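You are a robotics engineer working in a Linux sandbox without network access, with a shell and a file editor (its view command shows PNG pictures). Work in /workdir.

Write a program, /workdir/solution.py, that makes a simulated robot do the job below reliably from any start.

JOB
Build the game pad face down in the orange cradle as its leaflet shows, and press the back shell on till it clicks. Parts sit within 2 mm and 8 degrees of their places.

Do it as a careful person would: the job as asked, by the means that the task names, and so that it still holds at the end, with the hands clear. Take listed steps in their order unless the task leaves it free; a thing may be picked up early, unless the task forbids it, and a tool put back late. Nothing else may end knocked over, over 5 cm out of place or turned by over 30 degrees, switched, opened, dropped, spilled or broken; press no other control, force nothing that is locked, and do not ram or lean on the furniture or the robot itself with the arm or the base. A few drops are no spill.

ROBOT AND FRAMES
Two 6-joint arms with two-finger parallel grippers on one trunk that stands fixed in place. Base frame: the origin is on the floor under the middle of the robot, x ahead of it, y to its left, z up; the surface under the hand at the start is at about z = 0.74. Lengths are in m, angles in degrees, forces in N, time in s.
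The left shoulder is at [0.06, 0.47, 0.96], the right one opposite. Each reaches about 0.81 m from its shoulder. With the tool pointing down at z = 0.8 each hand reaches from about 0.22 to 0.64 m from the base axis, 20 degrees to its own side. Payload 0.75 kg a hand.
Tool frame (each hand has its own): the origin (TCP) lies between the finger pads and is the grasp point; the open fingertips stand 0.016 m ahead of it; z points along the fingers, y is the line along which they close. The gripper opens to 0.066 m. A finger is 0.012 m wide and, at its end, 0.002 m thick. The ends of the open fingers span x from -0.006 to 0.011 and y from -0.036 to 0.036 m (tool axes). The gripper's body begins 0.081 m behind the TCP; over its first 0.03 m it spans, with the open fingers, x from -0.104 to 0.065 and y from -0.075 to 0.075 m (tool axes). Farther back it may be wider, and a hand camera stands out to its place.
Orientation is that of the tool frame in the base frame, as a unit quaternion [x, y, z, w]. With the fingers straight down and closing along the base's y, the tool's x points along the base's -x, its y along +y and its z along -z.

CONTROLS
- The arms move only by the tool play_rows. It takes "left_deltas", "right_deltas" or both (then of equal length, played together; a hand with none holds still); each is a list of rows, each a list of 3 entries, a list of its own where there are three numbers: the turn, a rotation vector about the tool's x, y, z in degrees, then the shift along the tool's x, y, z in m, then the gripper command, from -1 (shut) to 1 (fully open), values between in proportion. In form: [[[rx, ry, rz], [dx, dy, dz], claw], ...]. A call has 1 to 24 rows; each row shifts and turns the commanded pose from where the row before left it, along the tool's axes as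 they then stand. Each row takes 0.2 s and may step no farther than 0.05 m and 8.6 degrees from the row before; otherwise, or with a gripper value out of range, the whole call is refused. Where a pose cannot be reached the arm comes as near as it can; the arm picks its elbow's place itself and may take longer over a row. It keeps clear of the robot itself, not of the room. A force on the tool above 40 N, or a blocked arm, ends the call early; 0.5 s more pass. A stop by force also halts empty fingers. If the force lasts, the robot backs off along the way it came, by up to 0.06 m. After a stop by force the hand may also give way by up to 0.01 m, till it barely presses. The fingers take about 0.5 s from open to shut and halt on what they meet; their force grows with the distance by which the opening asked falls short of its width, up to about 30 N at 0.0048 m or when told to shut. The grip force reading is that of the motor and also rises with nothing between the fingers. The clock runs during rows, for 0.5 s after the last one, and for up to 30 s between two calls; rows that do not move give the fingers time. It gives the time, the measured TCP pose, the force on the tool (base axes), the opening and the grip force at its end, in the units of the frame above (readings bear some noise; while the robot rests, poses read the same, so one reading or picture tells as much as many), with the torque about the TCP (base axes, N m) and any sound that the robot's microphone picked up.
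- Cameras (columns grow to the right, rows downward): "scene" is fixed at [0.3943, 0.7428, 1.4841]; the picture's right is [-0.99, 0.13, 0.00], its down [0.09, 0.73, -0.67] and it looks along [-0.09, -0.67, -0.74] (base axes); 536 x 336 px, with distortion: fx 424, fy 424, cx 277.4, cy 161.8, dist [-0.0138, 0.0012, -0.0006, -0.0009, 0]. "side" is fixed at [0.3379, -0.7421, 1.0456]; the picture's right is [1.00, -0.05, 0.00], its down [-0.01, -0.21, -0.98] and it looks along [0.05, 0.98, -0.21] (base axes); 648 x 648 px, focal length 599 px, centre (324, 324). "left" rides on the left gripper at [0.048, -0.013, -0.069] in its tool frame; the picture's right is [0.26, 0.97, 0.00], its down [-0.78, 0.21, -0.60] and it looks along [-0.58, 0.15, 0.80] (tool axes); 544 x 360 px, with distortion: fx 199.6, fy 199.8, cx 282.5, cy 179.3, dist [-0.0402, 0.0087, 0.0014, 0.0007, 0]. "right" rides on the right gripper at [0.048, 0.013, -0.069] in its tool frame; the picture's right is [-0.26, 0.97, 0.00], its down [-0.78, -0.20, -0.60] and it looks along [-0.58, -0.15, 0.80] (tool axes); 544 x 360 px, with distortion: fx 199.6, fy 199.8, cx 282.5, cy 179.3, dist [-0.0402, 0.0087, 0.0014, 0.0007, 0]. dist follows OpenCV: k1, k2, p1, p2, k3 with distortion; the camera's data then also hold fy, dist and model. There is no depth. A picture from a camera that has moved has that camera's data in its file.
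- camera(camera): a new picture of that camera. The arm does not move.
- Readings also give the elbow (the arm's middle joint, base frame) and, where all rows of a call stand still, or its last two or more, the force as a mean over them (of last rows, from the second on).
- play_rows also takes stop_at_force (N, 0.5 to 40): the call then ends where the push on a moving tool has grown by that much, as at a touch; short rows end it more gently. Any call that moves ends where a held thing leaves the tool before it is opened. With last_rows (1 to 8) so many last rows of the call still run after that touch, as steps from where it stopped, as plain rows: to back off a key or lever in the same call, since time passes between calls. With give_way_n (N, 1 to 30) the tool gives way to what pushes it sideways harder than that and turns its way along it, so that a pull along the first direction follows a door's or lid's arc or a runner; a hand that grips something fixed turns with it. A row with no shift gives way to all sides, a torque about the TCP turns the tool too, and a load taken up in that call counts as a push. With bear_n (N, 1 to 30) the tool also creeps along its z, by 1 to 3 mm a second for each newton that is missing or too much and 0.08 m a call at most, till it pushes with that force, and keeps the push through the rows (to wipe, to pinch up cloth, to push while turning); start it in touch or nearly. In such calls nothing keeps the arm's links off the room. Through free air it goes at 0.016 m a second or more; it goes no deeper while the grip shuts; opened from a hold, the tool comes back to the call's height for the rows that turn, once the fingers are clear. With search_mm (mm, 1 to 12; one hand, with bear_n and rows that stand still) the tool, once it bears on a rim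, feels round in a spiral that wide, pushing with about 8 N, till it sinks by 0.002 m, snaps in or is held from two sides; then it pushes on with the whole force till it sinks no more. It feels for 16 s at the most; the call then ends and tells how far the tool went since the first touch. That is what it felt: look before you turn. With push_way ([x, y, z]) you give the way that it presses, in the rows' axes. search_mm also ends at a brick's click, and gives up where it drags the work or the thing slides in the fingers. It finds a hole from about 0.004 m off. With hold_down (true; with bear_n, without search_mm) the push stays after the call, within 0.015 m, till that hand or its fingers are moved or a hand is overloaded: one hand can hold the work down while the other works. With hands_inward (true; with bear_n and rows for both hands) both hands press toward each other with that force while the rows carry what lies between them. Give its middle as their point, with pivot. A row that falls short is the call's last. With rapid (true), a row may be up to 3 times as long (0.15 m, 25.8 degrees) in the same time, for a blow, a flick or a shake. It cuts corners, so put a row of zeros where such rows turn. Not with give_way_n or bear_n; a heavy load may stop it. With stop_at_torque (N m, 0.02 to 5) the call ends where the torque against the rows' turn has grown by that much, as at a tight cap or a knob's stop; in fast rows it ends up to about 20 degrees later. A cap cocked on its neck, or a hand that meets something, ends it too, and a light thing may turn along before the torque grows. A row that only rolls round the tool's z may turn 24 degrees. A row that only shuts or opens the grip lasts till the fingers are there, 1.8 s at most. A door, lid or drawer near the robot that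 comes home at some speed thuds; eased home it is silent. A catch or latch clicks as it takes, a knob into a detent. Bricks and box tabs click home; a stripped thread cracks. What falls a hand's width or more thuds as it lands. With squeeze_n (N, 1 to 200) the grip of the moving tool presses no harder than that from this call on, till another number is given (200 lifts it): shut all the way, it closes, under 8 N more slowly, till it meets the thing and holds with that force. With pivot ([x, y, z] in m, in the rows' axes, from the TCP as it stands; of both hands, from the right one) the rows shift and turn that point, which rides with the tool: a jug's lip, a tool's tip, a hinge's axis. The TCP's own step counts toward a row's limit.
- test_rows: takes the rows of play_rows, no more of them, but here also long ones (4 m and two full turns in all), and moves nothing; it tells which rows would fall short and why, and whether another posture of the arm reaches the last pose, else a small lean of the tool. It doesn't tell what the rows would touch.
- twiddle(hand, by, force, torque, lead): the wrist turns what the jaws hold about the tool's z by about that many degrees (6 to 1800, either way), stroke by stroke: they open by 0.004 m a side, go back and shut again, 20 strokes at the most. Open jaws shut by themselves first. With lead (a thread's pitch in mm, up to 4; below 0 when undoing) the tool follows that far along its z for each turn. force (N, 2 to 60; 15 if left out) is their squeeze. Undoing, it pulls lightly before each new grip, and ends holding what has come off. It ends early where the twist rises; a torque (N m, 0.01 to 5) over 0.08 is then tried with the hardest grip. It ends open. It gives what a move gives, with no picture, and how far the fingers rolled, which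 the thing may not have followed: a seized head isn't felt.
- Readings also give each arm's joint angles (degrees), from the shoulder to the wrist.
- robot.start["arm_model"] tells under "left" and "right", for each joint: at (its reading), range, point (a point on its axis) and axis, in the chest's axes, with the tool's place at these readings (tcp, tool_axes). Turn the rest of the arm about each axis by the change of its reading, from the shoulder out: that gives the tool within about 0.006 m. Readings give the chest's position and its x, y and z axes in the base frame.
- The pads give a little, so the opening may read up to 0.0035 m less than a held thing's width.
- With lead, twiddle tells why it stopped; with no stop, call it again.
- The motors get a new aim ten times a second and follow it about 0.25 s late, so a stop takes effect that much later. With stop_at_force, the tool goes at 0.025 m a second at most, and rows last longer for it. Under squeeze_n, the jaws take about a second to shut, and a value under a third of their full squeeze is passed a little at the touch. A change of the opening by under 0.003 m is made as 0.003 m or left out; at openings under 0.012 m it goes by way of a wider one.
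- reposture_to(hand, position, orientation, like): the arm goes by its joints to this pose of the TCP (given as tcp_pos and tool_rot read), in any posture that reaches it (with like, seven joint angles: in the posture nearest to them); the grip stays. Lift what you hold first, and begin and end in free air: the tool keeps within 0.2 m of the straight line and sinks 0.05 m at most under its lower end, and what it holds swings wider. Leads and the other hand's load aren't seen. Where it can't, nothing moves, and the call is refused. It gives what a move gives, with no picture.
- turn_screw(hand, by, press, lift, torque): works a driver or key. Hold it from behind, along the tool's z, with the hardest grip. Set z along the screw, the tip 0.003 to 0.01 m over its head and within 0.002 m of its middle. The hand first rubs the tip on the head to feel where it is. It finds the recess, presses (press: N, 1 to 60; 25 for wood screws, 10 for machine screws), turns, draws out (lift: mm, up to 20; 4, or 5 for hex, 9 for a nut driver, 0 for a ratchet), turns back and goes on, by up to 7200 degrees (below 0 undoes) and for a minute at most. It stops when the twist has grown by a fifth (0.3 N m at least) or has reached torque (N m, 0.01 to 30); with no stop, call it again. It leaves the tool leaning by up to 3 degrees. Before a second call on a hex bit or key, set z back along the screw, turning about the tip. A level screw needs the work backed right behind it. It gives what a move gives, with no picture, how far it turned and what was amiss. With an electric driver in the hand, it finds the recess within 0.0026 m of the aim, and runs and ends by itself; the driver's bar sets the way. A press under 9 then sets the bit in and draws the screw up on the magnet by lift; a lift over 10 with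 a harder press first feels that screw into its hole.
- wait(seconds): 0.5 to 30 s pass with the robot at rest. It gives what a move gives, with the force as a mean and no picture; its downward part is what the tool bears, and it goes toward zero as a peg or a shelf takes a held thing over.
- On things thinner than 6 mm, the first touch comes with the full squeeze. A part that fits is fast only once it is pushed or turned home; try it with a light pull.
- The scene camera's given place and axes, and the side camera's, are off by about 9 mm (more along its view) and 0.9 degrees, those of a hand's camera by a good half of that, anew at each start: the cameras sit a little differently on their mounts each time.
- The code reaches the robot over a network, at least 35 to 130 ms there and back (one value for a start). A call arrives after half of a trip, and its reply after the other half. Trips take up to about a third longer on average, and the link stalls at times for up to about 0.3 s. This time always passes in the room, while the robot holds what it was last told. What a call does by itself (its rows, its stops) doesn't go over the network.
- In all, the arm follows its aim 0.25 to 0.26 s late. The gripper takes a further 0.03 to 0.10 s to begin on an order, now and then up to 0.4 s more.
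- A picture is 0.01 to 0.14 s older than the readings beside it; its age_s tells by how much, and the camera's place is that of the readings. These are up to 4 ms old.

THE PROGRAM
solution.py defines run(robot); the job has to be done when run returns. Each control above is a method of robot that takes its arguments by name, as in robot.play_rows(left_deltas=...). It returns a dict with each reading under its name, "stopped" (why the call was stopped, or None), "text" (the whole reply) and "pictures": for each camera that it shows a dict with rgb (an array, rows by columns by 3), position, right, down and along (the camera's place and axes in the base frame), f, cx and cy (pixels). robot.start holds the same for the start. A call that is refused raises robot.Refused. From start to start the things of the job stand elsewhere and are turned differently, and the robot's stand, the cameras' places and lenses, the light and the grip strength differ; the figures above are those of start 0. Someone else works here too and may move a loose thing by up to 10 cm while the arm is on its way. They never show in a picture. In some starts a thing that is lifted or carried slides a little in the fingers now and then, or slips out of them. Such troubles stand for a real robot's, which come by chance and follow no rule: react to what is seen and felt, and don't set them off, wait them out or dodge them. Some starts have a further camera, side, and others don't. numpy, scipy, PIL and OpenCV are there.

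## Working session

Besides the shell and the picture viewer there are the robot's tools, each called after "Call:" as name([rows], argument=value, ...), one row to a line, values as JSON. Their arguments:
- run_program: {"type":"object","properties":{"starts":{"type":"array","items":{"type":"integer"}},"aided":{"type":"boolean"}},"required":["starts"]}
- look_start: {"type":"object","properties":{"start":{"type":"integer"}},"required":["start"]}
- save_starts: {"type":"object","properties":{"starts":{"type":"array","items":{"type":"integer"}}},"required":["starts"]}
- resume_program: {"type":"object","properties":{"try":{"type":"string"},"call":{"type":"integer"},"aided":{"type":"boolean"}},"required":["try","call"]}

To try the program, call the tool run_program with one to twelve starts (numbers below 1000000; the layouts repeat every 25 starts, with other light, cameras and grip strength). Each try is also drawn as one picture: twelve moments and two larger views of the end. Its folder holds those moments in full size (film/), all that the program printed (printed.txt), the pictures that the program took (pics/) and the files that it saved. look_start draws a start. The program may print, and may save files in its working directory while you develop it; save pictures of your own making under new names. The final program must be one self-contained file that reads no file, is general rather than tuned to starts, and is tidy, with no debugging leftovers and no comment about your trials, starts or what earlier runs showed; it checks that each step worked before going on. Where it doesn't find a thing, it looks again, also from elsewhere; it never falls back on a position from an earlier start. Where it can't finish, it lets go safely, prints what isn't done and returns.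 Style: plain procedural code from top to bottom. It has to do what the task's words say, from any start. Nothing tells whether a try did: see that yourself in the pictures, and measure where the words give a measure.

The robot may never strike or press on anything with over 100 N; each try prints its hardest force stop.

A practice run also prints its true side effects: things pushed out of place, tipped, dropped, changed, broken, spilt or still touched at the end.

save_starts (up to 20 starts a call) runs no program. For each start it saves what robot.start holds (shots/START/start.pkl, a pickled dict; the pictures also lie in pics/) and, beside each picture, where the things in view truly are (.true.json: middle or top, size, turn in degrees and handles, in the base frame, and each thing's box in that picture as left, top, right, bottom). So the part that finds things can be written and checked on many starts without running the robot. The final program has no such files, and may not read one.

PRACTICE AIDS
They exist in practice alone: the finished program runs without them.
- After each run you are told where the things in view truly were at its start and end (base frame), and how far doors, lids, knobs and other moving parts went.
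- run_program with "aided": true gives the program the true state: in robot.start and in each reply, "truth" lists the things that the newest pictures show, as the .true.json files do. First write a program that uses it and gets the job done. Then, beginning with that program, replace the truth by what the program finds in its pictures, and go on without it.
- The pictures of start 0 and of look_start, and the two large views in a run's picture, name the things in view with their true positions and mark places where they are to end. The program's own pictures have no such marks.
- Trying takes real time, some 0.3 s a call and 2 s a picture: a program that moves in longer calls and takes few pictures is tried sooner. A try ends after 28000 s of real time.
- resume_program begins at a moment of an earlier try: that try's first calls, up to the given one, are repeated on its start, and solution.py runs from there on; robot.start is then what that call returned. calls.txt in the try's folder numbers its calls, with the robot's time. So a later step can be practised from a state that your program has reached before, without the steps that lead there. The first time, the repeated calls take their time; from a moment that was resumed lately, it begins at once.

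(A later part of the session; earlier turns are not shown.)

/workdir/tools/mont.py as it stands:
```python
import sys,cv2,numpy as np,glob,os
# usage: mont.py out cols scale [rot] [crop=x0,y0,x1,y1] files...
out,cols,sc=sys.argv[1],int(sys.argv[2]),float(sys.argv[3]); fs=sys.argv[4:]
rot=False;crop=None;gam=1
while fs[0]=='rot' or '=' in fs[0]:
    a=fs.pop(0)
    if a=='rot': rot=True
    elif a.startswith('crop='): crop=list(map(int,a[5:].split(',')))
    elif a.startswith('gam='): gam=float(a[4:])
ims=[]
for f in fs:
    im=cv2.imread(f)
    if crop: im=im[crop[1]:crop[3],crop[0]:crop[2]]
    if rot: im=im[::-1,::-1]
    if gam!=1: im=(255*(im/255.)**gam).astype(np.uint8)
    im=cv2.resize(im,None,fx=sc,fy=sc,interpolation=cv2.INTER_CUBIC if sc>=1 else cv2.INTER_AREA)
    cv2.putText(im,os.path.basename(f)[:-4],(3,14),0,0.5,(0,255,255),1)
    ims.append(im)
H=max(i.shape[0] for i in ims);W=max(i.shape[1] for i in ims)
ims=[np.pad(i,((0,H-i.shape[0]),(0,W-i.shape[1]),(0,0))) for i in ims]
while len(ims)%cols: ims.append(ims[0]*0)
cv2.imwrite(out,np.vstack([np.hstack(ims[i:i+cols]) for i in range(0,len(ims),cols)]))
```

Call:
run_program(starts=[802,810,811,812,813,814,815,816,817,818,819,820])

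```text
start 802: the program ran to its end; ended at 576 s after 431 calls; force stops 0; side effects: none; picture: runs/057_start802/film.png
truly, at the start (base frame, m): front shell middle [0.391, 0.059, 0.752], turned -91.0 degrees; direction key middle [0.294, 0.199, 0.747], turned 86.0 degrees; pad button middle [0.283, -0.276, 0.747], turned -124.0 degrees; pad button middle [0.571, -0.028, 0.747], turned 9.0 degrees; pad button middle [0.332, 0.135, 0.747], turned -47.0 degrees; pad button middle [0.547, 0.04, 0.747], turned 56.0 degrees; menu key middle [0.496, 0.182, 0.747], turned -68.0 degrees; menu key middle [0.367, 0.17, 0.747], turned 17.0 degrees; direction contact pad middle [0.278, 0.1, 0.75], turned -80.0 degrees; button contact pad middle [0.261, 0.032, 0.75], turned -102.0 degrees; menu contact pad middle [0.323, 0.041, 0.742], turned -94.0 degrees; pad circuit board middle [0.278, -0.161, 0.753], turned -95.0 degrees; back shell middle [0.362, -0.204, 0.748], turned -85.0 degrees; pink cloth middle [0.466, 0.383, 0.759], its own corners [[0.438, 0.344, 0.741], [0.393, 0.415, 0.76], [0.396, 0.357, 0.757], [0.597, 0.319, 0.757]], 23% lying open; clock oscillator middle [0.415, -0.375, 0.751], turned -90.0 degrees; relay middle [0.415, -0.44, 0.758], turned -90.0 degrees
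truly, at the end (base frame, m): front shell middle [0.463, -0.065, 0.763], turned -90.0 degrees; direction key middle [0.462, -0.111, 0.755], turned 90.0 degrees; pad button middle [0.473, -0.011, 0.755], turned 120.0 degrees; pad button middle [0.472, -0.031, 0.755], turned 58.0 degrees; pad button middle [0.453, -0.011, 0.755], turned 46.0 degrees; pad button middle [0.453, -0.031, 0.755], turned 49.0 degrees; menu key middle [0.452, -0.075, 0.755], turned -89.0 degrees; menu key middle [0.452, -0.056, 0.755], turned 89.0 degrees; direction contact pad middle [0.462, -0.11, 0.765], turned -90.0 degrees; button contact pad middle [0.463, -0.021, 0.765], turned 90.0 degrees; menu contact pad middle [0.458, -0.065, 0.765], turned -89.0 degrees; pad circuit board middle [0.462, -0.066, 0.772], turned -90.0 degrees; back shell middle [0.463, -0.065, 0.774], turned 90.0 degrees; relay middle [0.415, -0.44, 0.758], turned -90.0 degrees; memory module middle [0.36, -0.535, 0.757], turned -90.0 degrees; clock oscillator middle [0.415, -0.375, 0.751], turned -90.0 degrees
The game pad is built and its back shell has clicked home.

start 810: the program ran to its end; ended at 680 s after 501 calls; force stops 0; side effects: none; picture: runs/057_start810/film.png
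truly, at the start (base frame, m): front shell middle [0.365, 0.12, 0.752], turned -84.0 degrees; direction key middle [0.503, 0.241, 0.747], turned 47.0 degrees; pad button middle [0.547, -0.167, 0.747], turned 11.0 degrees; pad button middle [0.473, 0.186, 0.747], turned 175.0 degrees; pad button middle [0.538, -0.095, 0.747], turned -76.0 degrees; pad button middle [0.499, -0.12, 0.747], turned -124.0 degrees; menu key middle [0.56, 0.156, 0.747], turned -169.0 degrees; menu key middle [0.403, 0.353, 0.747], turned 153.0 degrees; direction contact pad middle [0.336, 0.258, 0.742], turned -112.0 degrees; button contact pad middle [0.286, 0.165, 0.742], turned -85.0 degrees; menu contact pad middle [0.255, 0.057, 0.747], turned -93.0 degrees; pad circuit board middle [0.248, -0.063, 0.751], turned -88.0 degrees; back shell middle [0.358, -0.09, 0.748], turned 84.0 degrees; pink cloth middle [0.466, 0.483, 0.759], its own corners [[0.438, 0.444, 0.741], [0.393, 0.515, 0.76], [0.396, 0.457, 0.757], [0.597, 0.419, 0.757]], 23% lying open; clock oscillator middle [0.415, -0.275, 0.751], turned -90.0 degrees; leaflet middle [0.727, 0.084, 0.873], turned -100.0 degrees
truly, at the end (base frame, m): front shell middle [0.463, 0.035, 0.763], turned -90.0 degrees; direction key middle [0.463, -0.01, 0.755], turned -90.0 degrees; pad button middle [0.473, 0.09, 0.755], turned 101.0 degrees; pad button middle [0.473, 0.07, 0.755], turned 78.0 degrees; pad button middle [0.453, 0.09, 0.755], turned -26.0 degrees; pad button middle [0.453, 0.07, 0.755], turned -78.0 degrees; menu key middle [0.452, 0.044, 0.755], turned -90.0 degrees; menu key middle [0.452, 0.025, 0.755], turned -90.0 degrees; direction contact pad middle [0.463, -0.01, 0.765], turned 90.0 degrees; button contact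 pad middle [0.463, 0.08, 0.765], turned 90.0 degrees; menu contact pad middle [0.458, 0.035, 0.765], turned -90.0 degrees; pad circuit board middle [0.463, 0.035, 0.772], turned -90.0 degrees; back shell middle [0.463, 0.035, 0.774], turned 90.0 degrees; memory module middle [0.36, -0.435, 0.757], turned -90.0 degrees; memory module middle [0.415, -0.435, 0.757], turned -90.0 degrees; relay middle [0.415, -0.34, 0.758], turned -90.0 degrees
The game pad is built and its back shell has clicked home.

start 811: the program ran to its end; ended at 545 s after 422 calls; force stops 0; side effects: none; picture: runs/057_start811/film.png
truly, at the start (base frame, m): front shell middle [0.394, 0.083, 0.752], turned -102.0 degrees; direction key middle [0.563, -0.011, 0.747], turned -137.0 degrees; pad button middle [0.583, -0.187, 0.747], turned -128.0 degrees; pad button middle [0.486, -0.212, 0.747], turned 83.0 degrees; pad button middle [0.539, -0.083, 0.747], turned -97.0 degrees; pad button middle [0.615, -0.277, 0.747], turned -32.0 degrees; menu key middle [0.525, -0.18, 0.747], turned -94.0 degrees; menu key middle [0.491, 0.07, 0.747], turned -114.0 degrees; direction contact pad middle [0.287, 0.16, 0.742], turned -76.0 degrees; button contact pad middle [0.249, 0.026, 0.748], turned -80.0 degrees; menu contact pad middle [0.266, -0.049, 0.75], turned -86.0 degrees; pad circuit board middle [0.268, -0.2, 0.753], turned -100.0 degrees; back shell middle [0.367, -0.147, 0.748], turned -82.0 degrees; clock oscillator middle [0.415, -0.375, 0.751], turned -90.0 degrees; program chip middle [0.47, -0.375, 0.749], turned -90.0 degrees; relay middle [0.415, -0.44, 0.758], turned -90.0 degrees
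truly, at the end (base frame, m): front shell middle [0.463, -0.065, 0.763], turned -90.0 degrees; direction key middle [0.463, -0.111, 0.755], turned -180.0 degrees; pad button middle [0.472, -0.011, 0.755], turned -45.0 degrees; pad button middle [0.473, -0.03, 0.755], turned -160.0 degrees; pad button middle [0.453, -0.01, 0.755], turned -94.0 degrees; pad button middle [0.453, -0.031, 0.755], turned 9.0 degrees; menu key middle [0.452, -0.056, 0.755], turned -90.0 degrees; menu key middle [0.451, -0.075, 0.755], turned -90.0 degrees; direction contact pad middle [0.462, -0.11, 0.765], turned 90.0 degrees; button contact pad middle [0.463, -0.021, 0.765], turned 90.0 degrees; menu contact pad middle [0.458, -0.066, 0.765], turned -90.0 degrees; pad circuit board middle [0.462, -0.066, 0.772], turned -90.0 degrees; back shell middle [0.463, -0.065, 0.774], turned 90.0 degrees; relay middle [0.415, -0.44, 0.758], turned -90.0 degrees; memory module middle [0.36, -0.535, 0.757], turned -90.0 degrees; clock oscillator middle [0.415, -0.375, 0.751], turned -90.0 degrees
The direction contact pad has slipped out of the fingers.
The direction contact pad has slipped out of the fingers.
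The game pad is built and its back shell has clicked home.

start 812: the program ran to its end; ended at 597 s after 435 calls; force stops 0; side effects: none; picture: runs/057_start812/film.png
truly, at the start (base frame, m): front shell middle [0.461, 0.302, 0.752], turned 92.0 degrees; direction key middle [0.541, -0.029, 0.747], turned -41.0 degrees; pad button middle [0.506, -0.112, 0.747], turned 167.0 degrees; pad button middle [0.354, 0.097, 0.747], turned 46.0 degrees; pad button middle [0.377, 0.048, 0.747], turned 2.0 degrees; pad button middle [0.274, -0.178, 0.747], turned 129.0 degrees; menu key middle [0.533, 0.126, 0.747], turned -149.0 degrees; menu key middle [0.441, -0.159, 0.747], turned -54.0 degrees; direction contact pad middle [0.383, 0.254, 0.742], turned -92.0 degrees; button contact pad middle [0.365, 0.176, 0.742], turned -54.0 degrees; menu contact pad middle [0.232, 0.035, 0.742], turned -91.0 degrees; pad circuit board middle [0.298, -0.056, 0.751], turned -92.0 degrees; back shell middle [0.37, -0.068, 0.748], turned -88.0 degrees; clock oscillator middle [0.415, -0.275, 0.751], turned -90.0 degrees; program chip middle [0.47, -0.275, 0.749], turned -90.0 degrees; relay middle [0.415, -0.34, 0.758], turned -90.0 degrees
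truly, at the end (base frame, m): front shell middle [0.463, 0.035, 0.763], turned -90.0 degrees; direction key middle [0.462, -0.01, 0.755], turned -90.0 degrees; pad button middle [0.472, 0.091, 0.755], turned 13.0 degrees; pad button middle [0.473, 0.071, 0.755], turned -55.0 degrees; pad button middle [0.452, 0.09, 0.755], turned 23.0 degrees; pad button middle [0.453, 0.07, 0.755], turned -1.0 degrees; menu key middle [0.452, 0.026, 0.755], turned -90.0 degrees; menu key middle [0.452, 0.045, 0.755], turned 90.0 degrees; direction contact pad middle [0.463, -0.01, 0.765], turned 90.0 degrees; button contact pad middle [0.463, 0.08, 0.765], turned 91.0 degrees; menu contact pad middle [0.458, 0.035, 0.765], turned -90.0 degrees; pad circuit board middle [0.462, 0.036, 0.772], turned -90.0 degrees; back shell middle [0.463, 0.035, 0.774], turned -90.0 degrees; memory module middle [0.36, -0.435, 0.757], turned -90.0 degrees; memory module middle [0.415, -0.435, 0.757], turned -90.0 degrees; relay middle [0.415, -0.34, 0.758], turned -90.0 degrees
The game pad is built and its back shell has clicked home.

start 813: the program ran to its end; ended at 519 s after 397 calls; force stops 0; side effects: none; picture: runs/057_start813/film.png
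truly, at the start (base frame, m): front shell middle [0.355, 0.13, 0.752], turned -79.0 degrees; direction key middle [0.358, 0.373, 0.747], turned -156.0 degrees; pad button middle [0.551, -0.134, 0.747], turned 45.0 degrees; pad button middle [0.54, 0.06, 0.747], turned -138.0 degrees; pad button middle [0.485, 0.223, 0.747], turned -123.0 degrees; pad button middle [0.483, -0.112, 0.747], turned 178.0 degrees; menu key middle [0.426, 0.156, 0.747], turned 35.0 degrees; menu key middle [0.48, 0.278, 0.747], turned 13.0 degrees; direction contact pad middle [0.358, 0.314, 0.742], turned -87.0 degrees; button contact pad middle [0.249, 0.161, 0.742], turned -90.0 degrees; menu contact pad middle [0.272, 0.038, 0.748], turned -80.0 degrees; pad circuit board middle [0.267, -0.093, 0.753], turned -85.0 degrees; back shell middle [0.374, -0.083, 0.748], turned -85.0 degrees; clock oscillator middle [0.415, -0.275, 0.751], turned -90.0 degrees; pink cloth middle [0.466, 0.483, 0.759], its own corners [[0.438, 0.444, 0.741], [0.393, 0.515, 0.76], [0.396, 0.457, 0.757], [0.597, 0.419, 0.757]], 23% lying open; program chip middle [0.47, -0.275, 0.749], turned -90.0 degrees
truly, at the end (base frame, m): front shell middle [0.463, 0.035, 0.763], turned -90.0 degrees; direction key middle [0.462, -0.009, 0.755], turned -90.0 degrees; pad button middle [0.473, 0.09, 0.755], turned 88.0 degrees; pad button middle [0.473, 0.07, 0.755], turned -150.0 degrees; pad button middle [0.452, 0.09, 0.755], turned -129.0 degrees; pad button middle [0.453, 0.071, 0.755], turned -132.0 degrees; menu key middle [0.451, 0.045, 0.755], turned -90.0 degrees; menu key middle [0.451, 0.026, 0.755], turned -90.0 degrees; direction contact pad middle [0.462, -0.01, 0.765], turned 90.0 degrees; button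 contact pad middle [0.462, 0.08, 0.765], turned -90.0 degrees; menu contact pad middle [0.457, 0.036, 0.765], turned -90.0 degrees; pad circuit board middle [0.463, 0.035, 0.772], turned -90.0 degrees; back shell middle [0.463, 0.035, 0.774], turned -90.0 degrees; memory module middle [0.36, -0.435, 0.757], turned -90.0 degrees; memory module middle [0.415, -0.435, 0.757], turned -90.0 degrees; relay middle [0.415, -0.34, 0.758], turned -90.0 degrees
The game pad is built and its back shell has clicked home.

start 814: the program ran to its end; ended at 617 s after 435 calls; force stops 0; side effects: none; picture: runs/057_start814/film.png
truly, at the start (base frame, m): front shell middle [0.353, 0.037, 0.752], turned -94.0 degrees; direction key middle [0.367, 0.205, 0.747], turned -52.0 degrees; pad button middle [0.465, -0.236, 0.747], turned -170.0 degrees; pad button middle [0.551, 0.041, 0.747], turned 2.0 degrees; pad button middle [0.531, -0.226, 0.747], turned 50.0 degrees; pad button middle [0.515, -0.266, 0.747], turned -106.0 degrees; menu key middle [0.54, 0.243, 0.747], turned -14.0 degrees; menu key middle [0.223, -0.057, 0.747], turned -116.0 degrees; direction contact pad middle [0.26, 0.121, 0.748], turned -90.0 degrees; button contact pad middle [0.272, 0.045, 0.748], turned -87.0 degrees; menu contact pad middle [0.254, -0.011, 0.742], turned -88.0 degrees; pad circuit board middle [0.273, -0.18, 0.753], turned -90.0 degrees; back shell middle [0.352, -0.189, 0.748], turned -96.0 degrees; pink cloth middle [0.466, 0.383, 0.759], its own corners [[0.438, 0.344, 0.741], [0.393, 0.415, 0.76], [0.396, 0.357, 0.757], [0.597, 0.319, 0.757]], 23% lying open; clock oscillator middle [0.415, -0.375, 0.751], turned -90.0 degrees
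truly, at the end (base frame, m): front shell middle [0.463, -0.065, 0.763], turned -90.0 degrees; direction key middle [0.463, -0.11, 0.755], turned -90.0 degrees; pad button middle [0.473, -0.01, 0.755], turned 97.0 degrees; pad button middle [0.473, -0.03, 0.755], turned -7.0 degrees; pad button middle [0.453, -0.01, 0.755], turned -14.0 degrees; pad button middle [0.453, -0.03, 0.755], turned 32.0 degrees; menu key middle [0.452, -0.074, 0.755], turned -90.0 degrees; menu key middle [0.452, -0.055, 0.755], turned 90.0 degrees; direction contact pad middle [0.463, -0.11, 0.765], turned 90.0 degrees; button contact pad middle [0.463, -0.02, 0.765], turned 90.0 degrees; menu contact pad middle [0.458, -0.065, 0.765], turned -90.0 degrees; pad circuit board middle [0.463, -0.065, 0.772], turned -90.0 degrees; back shell middle [0.463, -0.065, 0.774], turned 90.0 degrees; relay middle [0.415, -0.44, 0.758], turned -90.0 degrees; memory module middle [0.36, -0.535, 0.757], turned -90.0 degrees; clock oscillator middle [0.415, -0.375, 0.751], turned -90.0 degrees
The game pad is built and its back shell has clicked home.

start 815: the program ran to its end; ended at 678 s after 503 calls; force stops 0; side effects: none; picture: runs/057_start815/film.png
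truly, at the start (base frame, m): front shell middle [0.391, 0.276, 0.752], turned 160.0 degrees; direction key middle [0.638, 0.055, 0.747], turned 26.0 degrees; pad button middle [0.662, -0.095, 0.747], turned -105.0 degrees; pad button middle [0.625, -0.123, 0.747], turned -149.0 degrees; pad button middle [0.657, -0.18, 0.747], turned 29.0 degrees; pad button middle [0.436, -0.212, 0.747], turned -136.0 degrees; menu key middle [0.491, 0.149, 0.747], turned -105.0 degrees; menu key middle [0.468, 0.187, 0.747], turned -153.0 degrees; direction contact pad middle [0.425, 0.133, 0.742], turned -67.0 degrees; button contact pad middle [0.411, 0.059, 0.742], turned -69.0 degrees; menu contact pad middle [0.321, 0.01, 0.75], turned -126.0 degrees; pad circuit board middle [0.313, -0.117, 0.753], turned -86.0 degrees; back shell middle [0.405, -0.069, 0.748], turned -94.0 degrees; pink cloth middle [0.516, 0.433, 0.759], its own corners [[0.488, 0.394, 0.741], [0.443, 0.465, 0.76], [0.446, 0.407, 0.757], [0.647, 0.369, 0.757]], 23% lying open; clock oscillator middle [0.465, -0.325, 0.751], turned -90.0 degrees; program chip middle [0.52, -0.325, 0.749], turned -90.0 degrees
truly, at the end (base frame, m): front shell middle [0.513, -0.015, 0.763], turned -90.0 degrees; direction key middle [0.512, -0.06, 0.755], turned 180.0 degrees; pad button middle [0.523, 0.04, 0.755], turned 17.0 degrees; pad button middle [0.523, 0.019, 0.755], turned -171.0 degrees; pad button middle [0.502, 0.04, 0.755], turned 45.0 degrees; pad button middle [0.503, 0.02, 0.755], turned 8.0 degrees; menu key middle [0.501, -0.006, 0.755], turned -90.0 degrees; menu key middle [0.501, -0.025, 0.755], turned 90.0 degrees; direction contact pad middle [0.513, -0.06, 0.765], turned 90.0 degrees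; button contact pad middle [0.513, 0.03, 0.765], turned -90.0 degrees; menu contact pad middle [0.508, -0.015, 0.765], turned -90.0 degrees; pad circuit board middle [0.513, -0.015, 0.772], turned -90.0 degrees; back shell middle [0.513, -0.015, 0.774], turned -90.0 degrees; memory module middle [0.41, -0.485, 0.757], turned -90.0 degrees; relay middle [0.465, -0.39, 0.758], turned -90.0 degrees; memory module middle [0.465, -0.485, 0.757], turned -90.0 degrees
The orange button is not seen lying in its seat.
The game pad is built and its back shell has clicked home.

start 816: the program ran to its end; ended at 501 s after 392 calls; force stops 0; side effects: none; picture: runs/057_start816/film.png
truly, at the start (base frame, m): front shell middle [0.417, 0.173, 0.752], turned 143.0 degrees; direction key middle [0.617, -0.079, 0.747], turned -121.0 degrees; pad button middle [0.591, -0.246, 0.747], turned 166.0 degrees; pad button middle [0.619, -0.162, 0.747], turned -44.0 degrees; pad button middle [0.284, -0.094, 0.747], turned -12.0 degrees; pad button middle [0.446, -0.3, 0.747], turned -87.0 degrees; menu key middle [0.427, -0.075, 0.747], turned -25.0 degrees; menu key middle [0.515, -0.243, 0.747], turned 105.0 degrees; direction contact pad middle [0.411, 0.026, 0.742], turned -101.0 degrees; button contact pad middle [0.331, -0.026, 0.75], turned -95.0 degrees; menu contact pad middle [0.323, -0.095, 0.75], turned -90.0 degrees; pad circuit board middle [0.317, -0.265, 0.753], turned -88.0 degrees; back shell middle [0.393, -0.209, 0.748], turned -90.0 degrees; clock oscillator middle [0.465, -0.425, 0.751], turned -90.0 degrees; program chip middle [0.52, -0.425, 0.749], turned -90.0 degrees; relay middle [0.465, -0.49, 0.758], turned -90.0 degrees
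truly, at the end (base frame, m): front shell middle [0.513, -0.115, 0.763], turned -90.0 degrees; direction key middle [0.513, -0.16, 0.755], turned 180.0 degrees; pad button middle [0.523, -0.06, 0.755], turned -52.0 degrees; pad button middle [0.523, -0.08, 0.755], turned -47.0 degrees; pad button middle [0.503, -0.06, 0.755], turned 166.0 degrees; pad button middle [0.503, -0.08, 0.755], turned 57.0 degrees; menu key middle [0.502, -0.106, 0.755], turned -90.0 degrees; menu key middle [0.502, -0.125, 0.755], turned 89.0 degrees; direction contact pad middle [0.513, -0.16, 0.765], turned -90.0 degrees; button contact pad middle [0.513, -0.07, 0.765], turned 90.0 degrees; menu contact pad middle [0.508, -0.115, 0.765], turned -90.0 degrees; pad circuit board middle [0.513, -0.115, 0.772], turned -90.0 degrees; back shell middle [0.513, -0.115, 0.774], turned 90.0 degrees; contact cleaner can middle [0.333, 0.565, 0.792], turned -90.0 degrees; clock oscillator middle [0.465, -0.425, 0.751], turned -90.0 degrees; relay middle [0.465, -0.49, 0.758], turned -90.0 degrees
The game pad is built and its back shell has clicked home.

start 817: the program ran to its end; ended at 253 s after 136 calls; force stops 0; side effects: none; picture: runs/057_start817/film.png
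truly, at the start (base frame, m): front shell middle [0.345, 0.008, 0.752], turned 88.0 degrees; direction key middle [0.415, 0.051, 0.747], turned -64.0 degrees; pad button middle [0.554, 0.041, 0.747], turned 30.0 degrees; pad button middle [0.555, 0.004, 0.747], turned 176.0 degrees; pad button middle [0.261, -0.288, 0.747], turned 32.0 degrees; pad button middle [0.57, -0.041, 0.747], turned -125.0 degrees; menu key middle [0.47, 0.153, 0.747], turned 139.0 degrees; menu key middle [0.414, -0.083, 0.747], turned -144.0 degrees; direction contact pad middle [0.363, 0.147, 0.742], turned -88.0 degrees; button contact pad middle [0.271, 0.01, 0.749], turned -90.0 degrees; menu contact pad middle [0.35, -0.128, 0.742], turned -106.0 degrees; pad circuit board middle [0.26, -0.181, 0.753], turned -89.0 degrees; back shell middle [0.406, -0.232, 0.748], turned -150.0 degrees; clock oscillator middle [0.415, -0.375, 0.751], turned -90.0 degrees; pink cloth middle [0.466, 0.383, 0.759], its own corners [[0.438, 0.344, 0.741], [0.393, 0.415, 0.76], [0.396, 0.357, 0.757], [0.597, 0.319, 0.757]], 23% lying open; program chip middle [0.47, -0.375, 0.749], turned -90.0 degrees
truly, at the end (base frame, m): front shell middle [0.345, 0.008, 0.752], turned 88.0 degrees; direction key middle [0.415, 0.051, 0.747], turned -64.0 degrees; pad button middle [0.554, 0.041, 0.747], turned 30.0 degrees; pad button middle [0.555, 0.004, 0.747], turned 176.0 degrees; pad button middle [0.261, -0.288, 0.747], turned 32.0 degrees; pad button middle [0.57, -0.041, 0.747], turned -125.0 degrees; menu key middle [0.47, 0.153, 0.747], turned 139.0 degrees; menu key middle [0.414, -0.083, 0.747], turned -144.0 degrees; direction contact pad middle [0.363, 0.147, 0.742], turned -88.0 degrees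; button contact pad middle [0.271, 0.01, 0.749], turned -90.0 degrees; menu contact pad middle [0.35, -0.128, 0.742], turned -106.0 degrees; pad circuit board middle [0.26, -0.181, 0.753], turned -89.0 degrees; back shell middle [0.406, -0.232, 0.748], turned -150.0 degrees; relay middle [0.415, -0.44, 0.758], turned -90.0 degrees; memory module middle [0.36, -0.535, 0.757], turned -90.0 degrees; clock oscillator middle [0.415, -0.375, 0.751], turned -90.0 degrees
The game pad is not finished. Not fitted: front shell, first menu key, second menu key, direction key, orange button, teal button, white button, purple button, menu contact pad, direction contact pad, button contact pad, circuit board, back shell

start 818: the program ran to its end; ended at 654 s after 484 calls; force stops 0; side effects: none; picture: runs/057_start818/film.png
truly, at the start (base frame, m): front shell middle [0.46, 0.216, 0.752], turned -118.0 degrees; direction key middle [0.583, 0.049, 0.747], turned -19.0 degrees; pad button middle [0.292, 0.0, 0.747], turned -74.0 degrees; pad button middle [0.609, -0.053, 0.747], turned 176.0 degrees; pad button middle [0.463, -0.205, 0.747], turned 166.0 degrees; pad button middle [0.497, -0.177, 0.747], turned 17.0 degrees; menu key middle [0.577, 0.161, 0.747], turned 21.0 degrees; menu key middle [0.52, -0.138, 0.747], turned -74.0 degrees; direction contact pad middle [0.321, 0.145, 0.742], turned -115.0 degrees; button contact pad middle [0.339, 0.061, 0.742], turned -73.0 degrees; menu contact pad middle [0.25, 0.087, 0.747], turned -110.0 degrees; pad circuit board middle [0.279, -0.114, 0.753], turned -101.0 degrees; back shell middle [0.375, -0.11, 0.748], turned -81.0 degrees; pink cloth middle [0.466, 0.433, 0.759], its own corners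 [[0.438, 0.395, 0.741], [0.393, 0.465, 0.76], [0.396, 0.408, 0.757], [0.597, 0.37, 0.757]], 23% lying open; clock oscillator middle [0.415, -0.325, 0.751], turned -90.0 degrees; program chip middle [0.47, -0.325, 0.749], turned -90.0 degrees
truly, at the end (base frame, m): front shell middle [0.463, -0.015, 0.763], turned -90.0 degrees; direction key middle [0.463, -0.06, 0.755], turned 0.0 degrees; pad button middle [0.473, 0.04, 0.755], turned -102.0 degrees; pad button middle [0.473, 0.02, 0.755], turned 157.0 degrees; pad button middle [0.453, 0.04, 0.755], turned 9.0 degrees; pad button middle [0.453, 0.02, 0.755], turned -59.0 degrees; menu key middle [0.452, -0.024, 0.755], turned -90.0 degrees; menu key middle [0.452, -0.005, 0.755], turned -90.0 degrees; direction contact pad middle [0.463, -0.06, 0.765], turned -90.0 degrees; button contact pad middle [0.463, 0.03, 0.765], turned 90.0 degrees; menu contact pad middle [0.458, -0.015, 0.765], turned -90.0 degrees; pad circuit board middle [0.463, -0.015, 0.772], turned -90.0 degrees; back shell middle [0.463, -0.015, 0.774], turned -90.0 degrees; memory module middle [0.36, -0.485, 0.757], turned -90.0 degrees; relay middle [0.415, -0.39, 0.758], turned -90.0 degrees; memory module middle [0.415, -0.485, 0.757], turned -90.0 degrees
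The game pad is built and its back shell has clicked home.

start 819: the program ran to its end; ended at 559 s after 420 calls; force stops 0; side effects: none; picture: runs/057_start819/film.png
truly, at the start (base frame, m): front shell middle [0.444, 0.005, 0.752], turned 45.0 degrees; direction key middle [0.54, 0.189, 0.747], turned -56.0 degrees; pad button middle [0.613, -0.128, 0.747], turned 52.0 degrees; pad button middle [0.53, -0.306, 0.747], turned 89.0 degrees; pad button middle [0.416, -0.142, 0.747], turned 2.0 degrees; pad button middle [0.487, -0.268, 0.747], turned -3.0 degrees; menu key middle [0.297, -0.008, 0.747], turned -2.0 degrees; menu key middle [0.582, -0.212, 0.747], turned 69.0 degrees; direction contact pad middle [0.375, 0.141, 0.742], turned -78.0 degrees; button contact pad middle [0.305, 0.034, 0.749], turned -94.0 degrees; menu contact pad middle [0.366, -0.111, 0.742], turned -96.0 degrees; pad circuit board middle [0.302, -0.21, 0.752], turned -94.0 degrees; back shell middle [0.406, -0.253, 0.748], turned -95.0 degrees; clock oscillator middle [0.465, -0.425, 0.751], turned -90.0 degrees; relay middle [0.465, -0.49, 0.758], turned -90.0 degrees; program chip middle [0.52, -0.425, 0.749], turned -90.0 degrees
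truly, at the end (base frame, m): front shell middle [0.513, -0.115, 0.763], turned -90.0 degrees; direction key middle [0.513, -0.16, 0.755], turned -90.0 degrees; pad button middle [0.522, -0.061, 0.755], turned 122.0 degrees; pad button middle [0.522, -0.081, 0.755], turned -159.0 degrees; pad button middle [0.502, -0.06, 0.755], turned 12.0 degrees; pad button middle [0.503, -0.081, 0.755], turned 14.0 degrees; menu key middle [0.502, -0.106, 0.755], turned 90.0 degrees; menu key middle [0.502, -0.125, 0.755], turned 90.0 degrees; direction contact pad middle [0.512, -0.16, 0.765], turned -90.0 degrees; button contact pad middle [0.512, -0.07, 0.765], turned 90.0 degrees; menu contact pad middle [0.507, -0.115, 0.765], turned -90.0 degrees; pad circuit board middle [0.512, -0.115, 0.772], turned -90.0 degrees; back shell middle [0.513, -0.115, 0.774], turned 90.0 degrees; contact cleaner can middle [0.333, 0.565, 0.792], turned -90.0 degrees; clock oscillator middle [0.465, -0.425, 0.751], turned -90.0 degrees; relay middle [0.465, -0.49, 0.758], turned -90.0 degrees
The game pad is built and its back shell has clicked home.

start 820: the program ran to its end; ended at 694 s after 478 calls; force stops 0; side effects: none; picture: runs/057_start820/film.png
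truly, at the start (base frame, m): front shell middle [0.405, 0.075, 0.752], turned -82.0 degrees; direction key middle [0.609, -0.013, 0.747], turned 116.0 degrees; pad button middle [0.36, -0.17, 0.747], turned 151.0 degrees; pad button middle [0.588, -0.166, 0.747], turned -76.0 degrees; pad button middle [0.59, 0.146, 0.747], turned 145.0 degrees; pad button middle [0.561, -0.215, 0.747], turned -72.0 degrees; menu key middle [0.61, 0.186, 0.747], turned -107.0 degrees; menu key middle [0.427, 0.274, 0.747], turned -78.0 degrees; direction contact pad middle [0.401, 0.22, 0.742], turned -65.0 degrees; button contact pad middle [0.299, 0.077, 0.748], turned -93.0 degrees; menu contact pad middle [0.33, 0.019, 0.749], turned -99.0 degrees; pad circuit board middle [0.298, -0.14, 0.751], turned -98.0 degrees; back shell middle [0.413, -0.12, 0.748], turned -90.0 degrees; pink cloth middle [0.516, 0.433, 0.759], its own corners [[0.488, 0.394, 0.741], [0.443, 0.465, 0.76], [0.446, 0.407, 0.757], [0.647, 0.369, 0.757]], 23% lying open; clock oscillator middle [0.465, -0.325, 0.751], turned -90.0 degrees
truly, at the end (base frame, m): front shell middle [0.513, -0.015, 0.763], turned -90.0 degrees; direction key middle [0.512, -0.06, 0.755], turned 90.0 degrees; pad button middle [0.523, 0.039, 0.755], turned -72.0 degrees; pad button middle [0.523, 0.02, 0.755], turned -41.0 degrees; pad button middle [0.503, 0.039, 0.755], turned 114.0 degrees; pad button middle [0.502, 0.02, 0.755], turned -6.0 degrees; menu key middle [0.501, -0.025, 0.755], turned 89.0 degrees; menu key middle [0.502, -0.006, 0.755], turned 90.0 degrees; direction contact pad middle [0.513, -0.06, 0.765], turned -90.0 degrees; button contact pad middle [0.512, 0.03, 0.765], turned 90.0 degrees;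 menu contact pad middle [0.507, -0.015, 0.765], turned -91.0 degrees; pad circuit board middle [0.513, -0.016, 0.772], turned -90.0 degrees; back shell middle [0.513, -0.015, 0.774], turned 90.0 degrees; memory module middle [0.41, -0.485, 0.757], turned -90.0 degrees; relay middle [0.465, -0.39, 0.758], turned -90.0 degrees; memory module middle [0.465, -0.485, 0.757], turned -90.0 degrees
The game pad is built and its back shell has clicked home.
```

```bash
cd /workdir; ls runs/057_start817/pics/*.png | wc -l; ls runs/057_start817/pics/*.png | xargs -n1 basename | tr '\n' ' ' | cut -c1-1200; python tools/mont.py v/817.png 4 0.8 $(ls runs/057_start817/pics/*{left,right}.png | sort | head -16)
```

```text
66
000_left.png 000_right.png 000_scene.png 000_side.png 007_right.png 009_right.png 012_right.png 016_left.png 018_left.png 020_left.png 023_left.png 025_left.png 027_left.png 031_right.png 034_right.png 036_right.png 040_left.png 043_left.png 045_left.png 048_left.png 050_left.png 052_left.png 055_left.png 059_right.png 061_right.png 063_right.png 066_right.png 068_right.png 070_right.png 073_right.png 075_right.png 078_right.png 080_right.png 083_right.png 085_right.png 088_right.png 090_right.png 093_right.png 095_right.png 098_right.png 100_right.png 104_left.png 106_left.png 109_left.png 112_right.png 115_right.png 117_right.png 119_right.png 122_right.png 124_right.png 126_right.png 130_left.png 132_left.png 134_left.png 137_left.png 139_left.png 141_left.png 143_left.png 147_right.png 149_right.png 152_right.png 154_right.png 156_right.png 159_right.png 161_right.png 163_right.png 
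```

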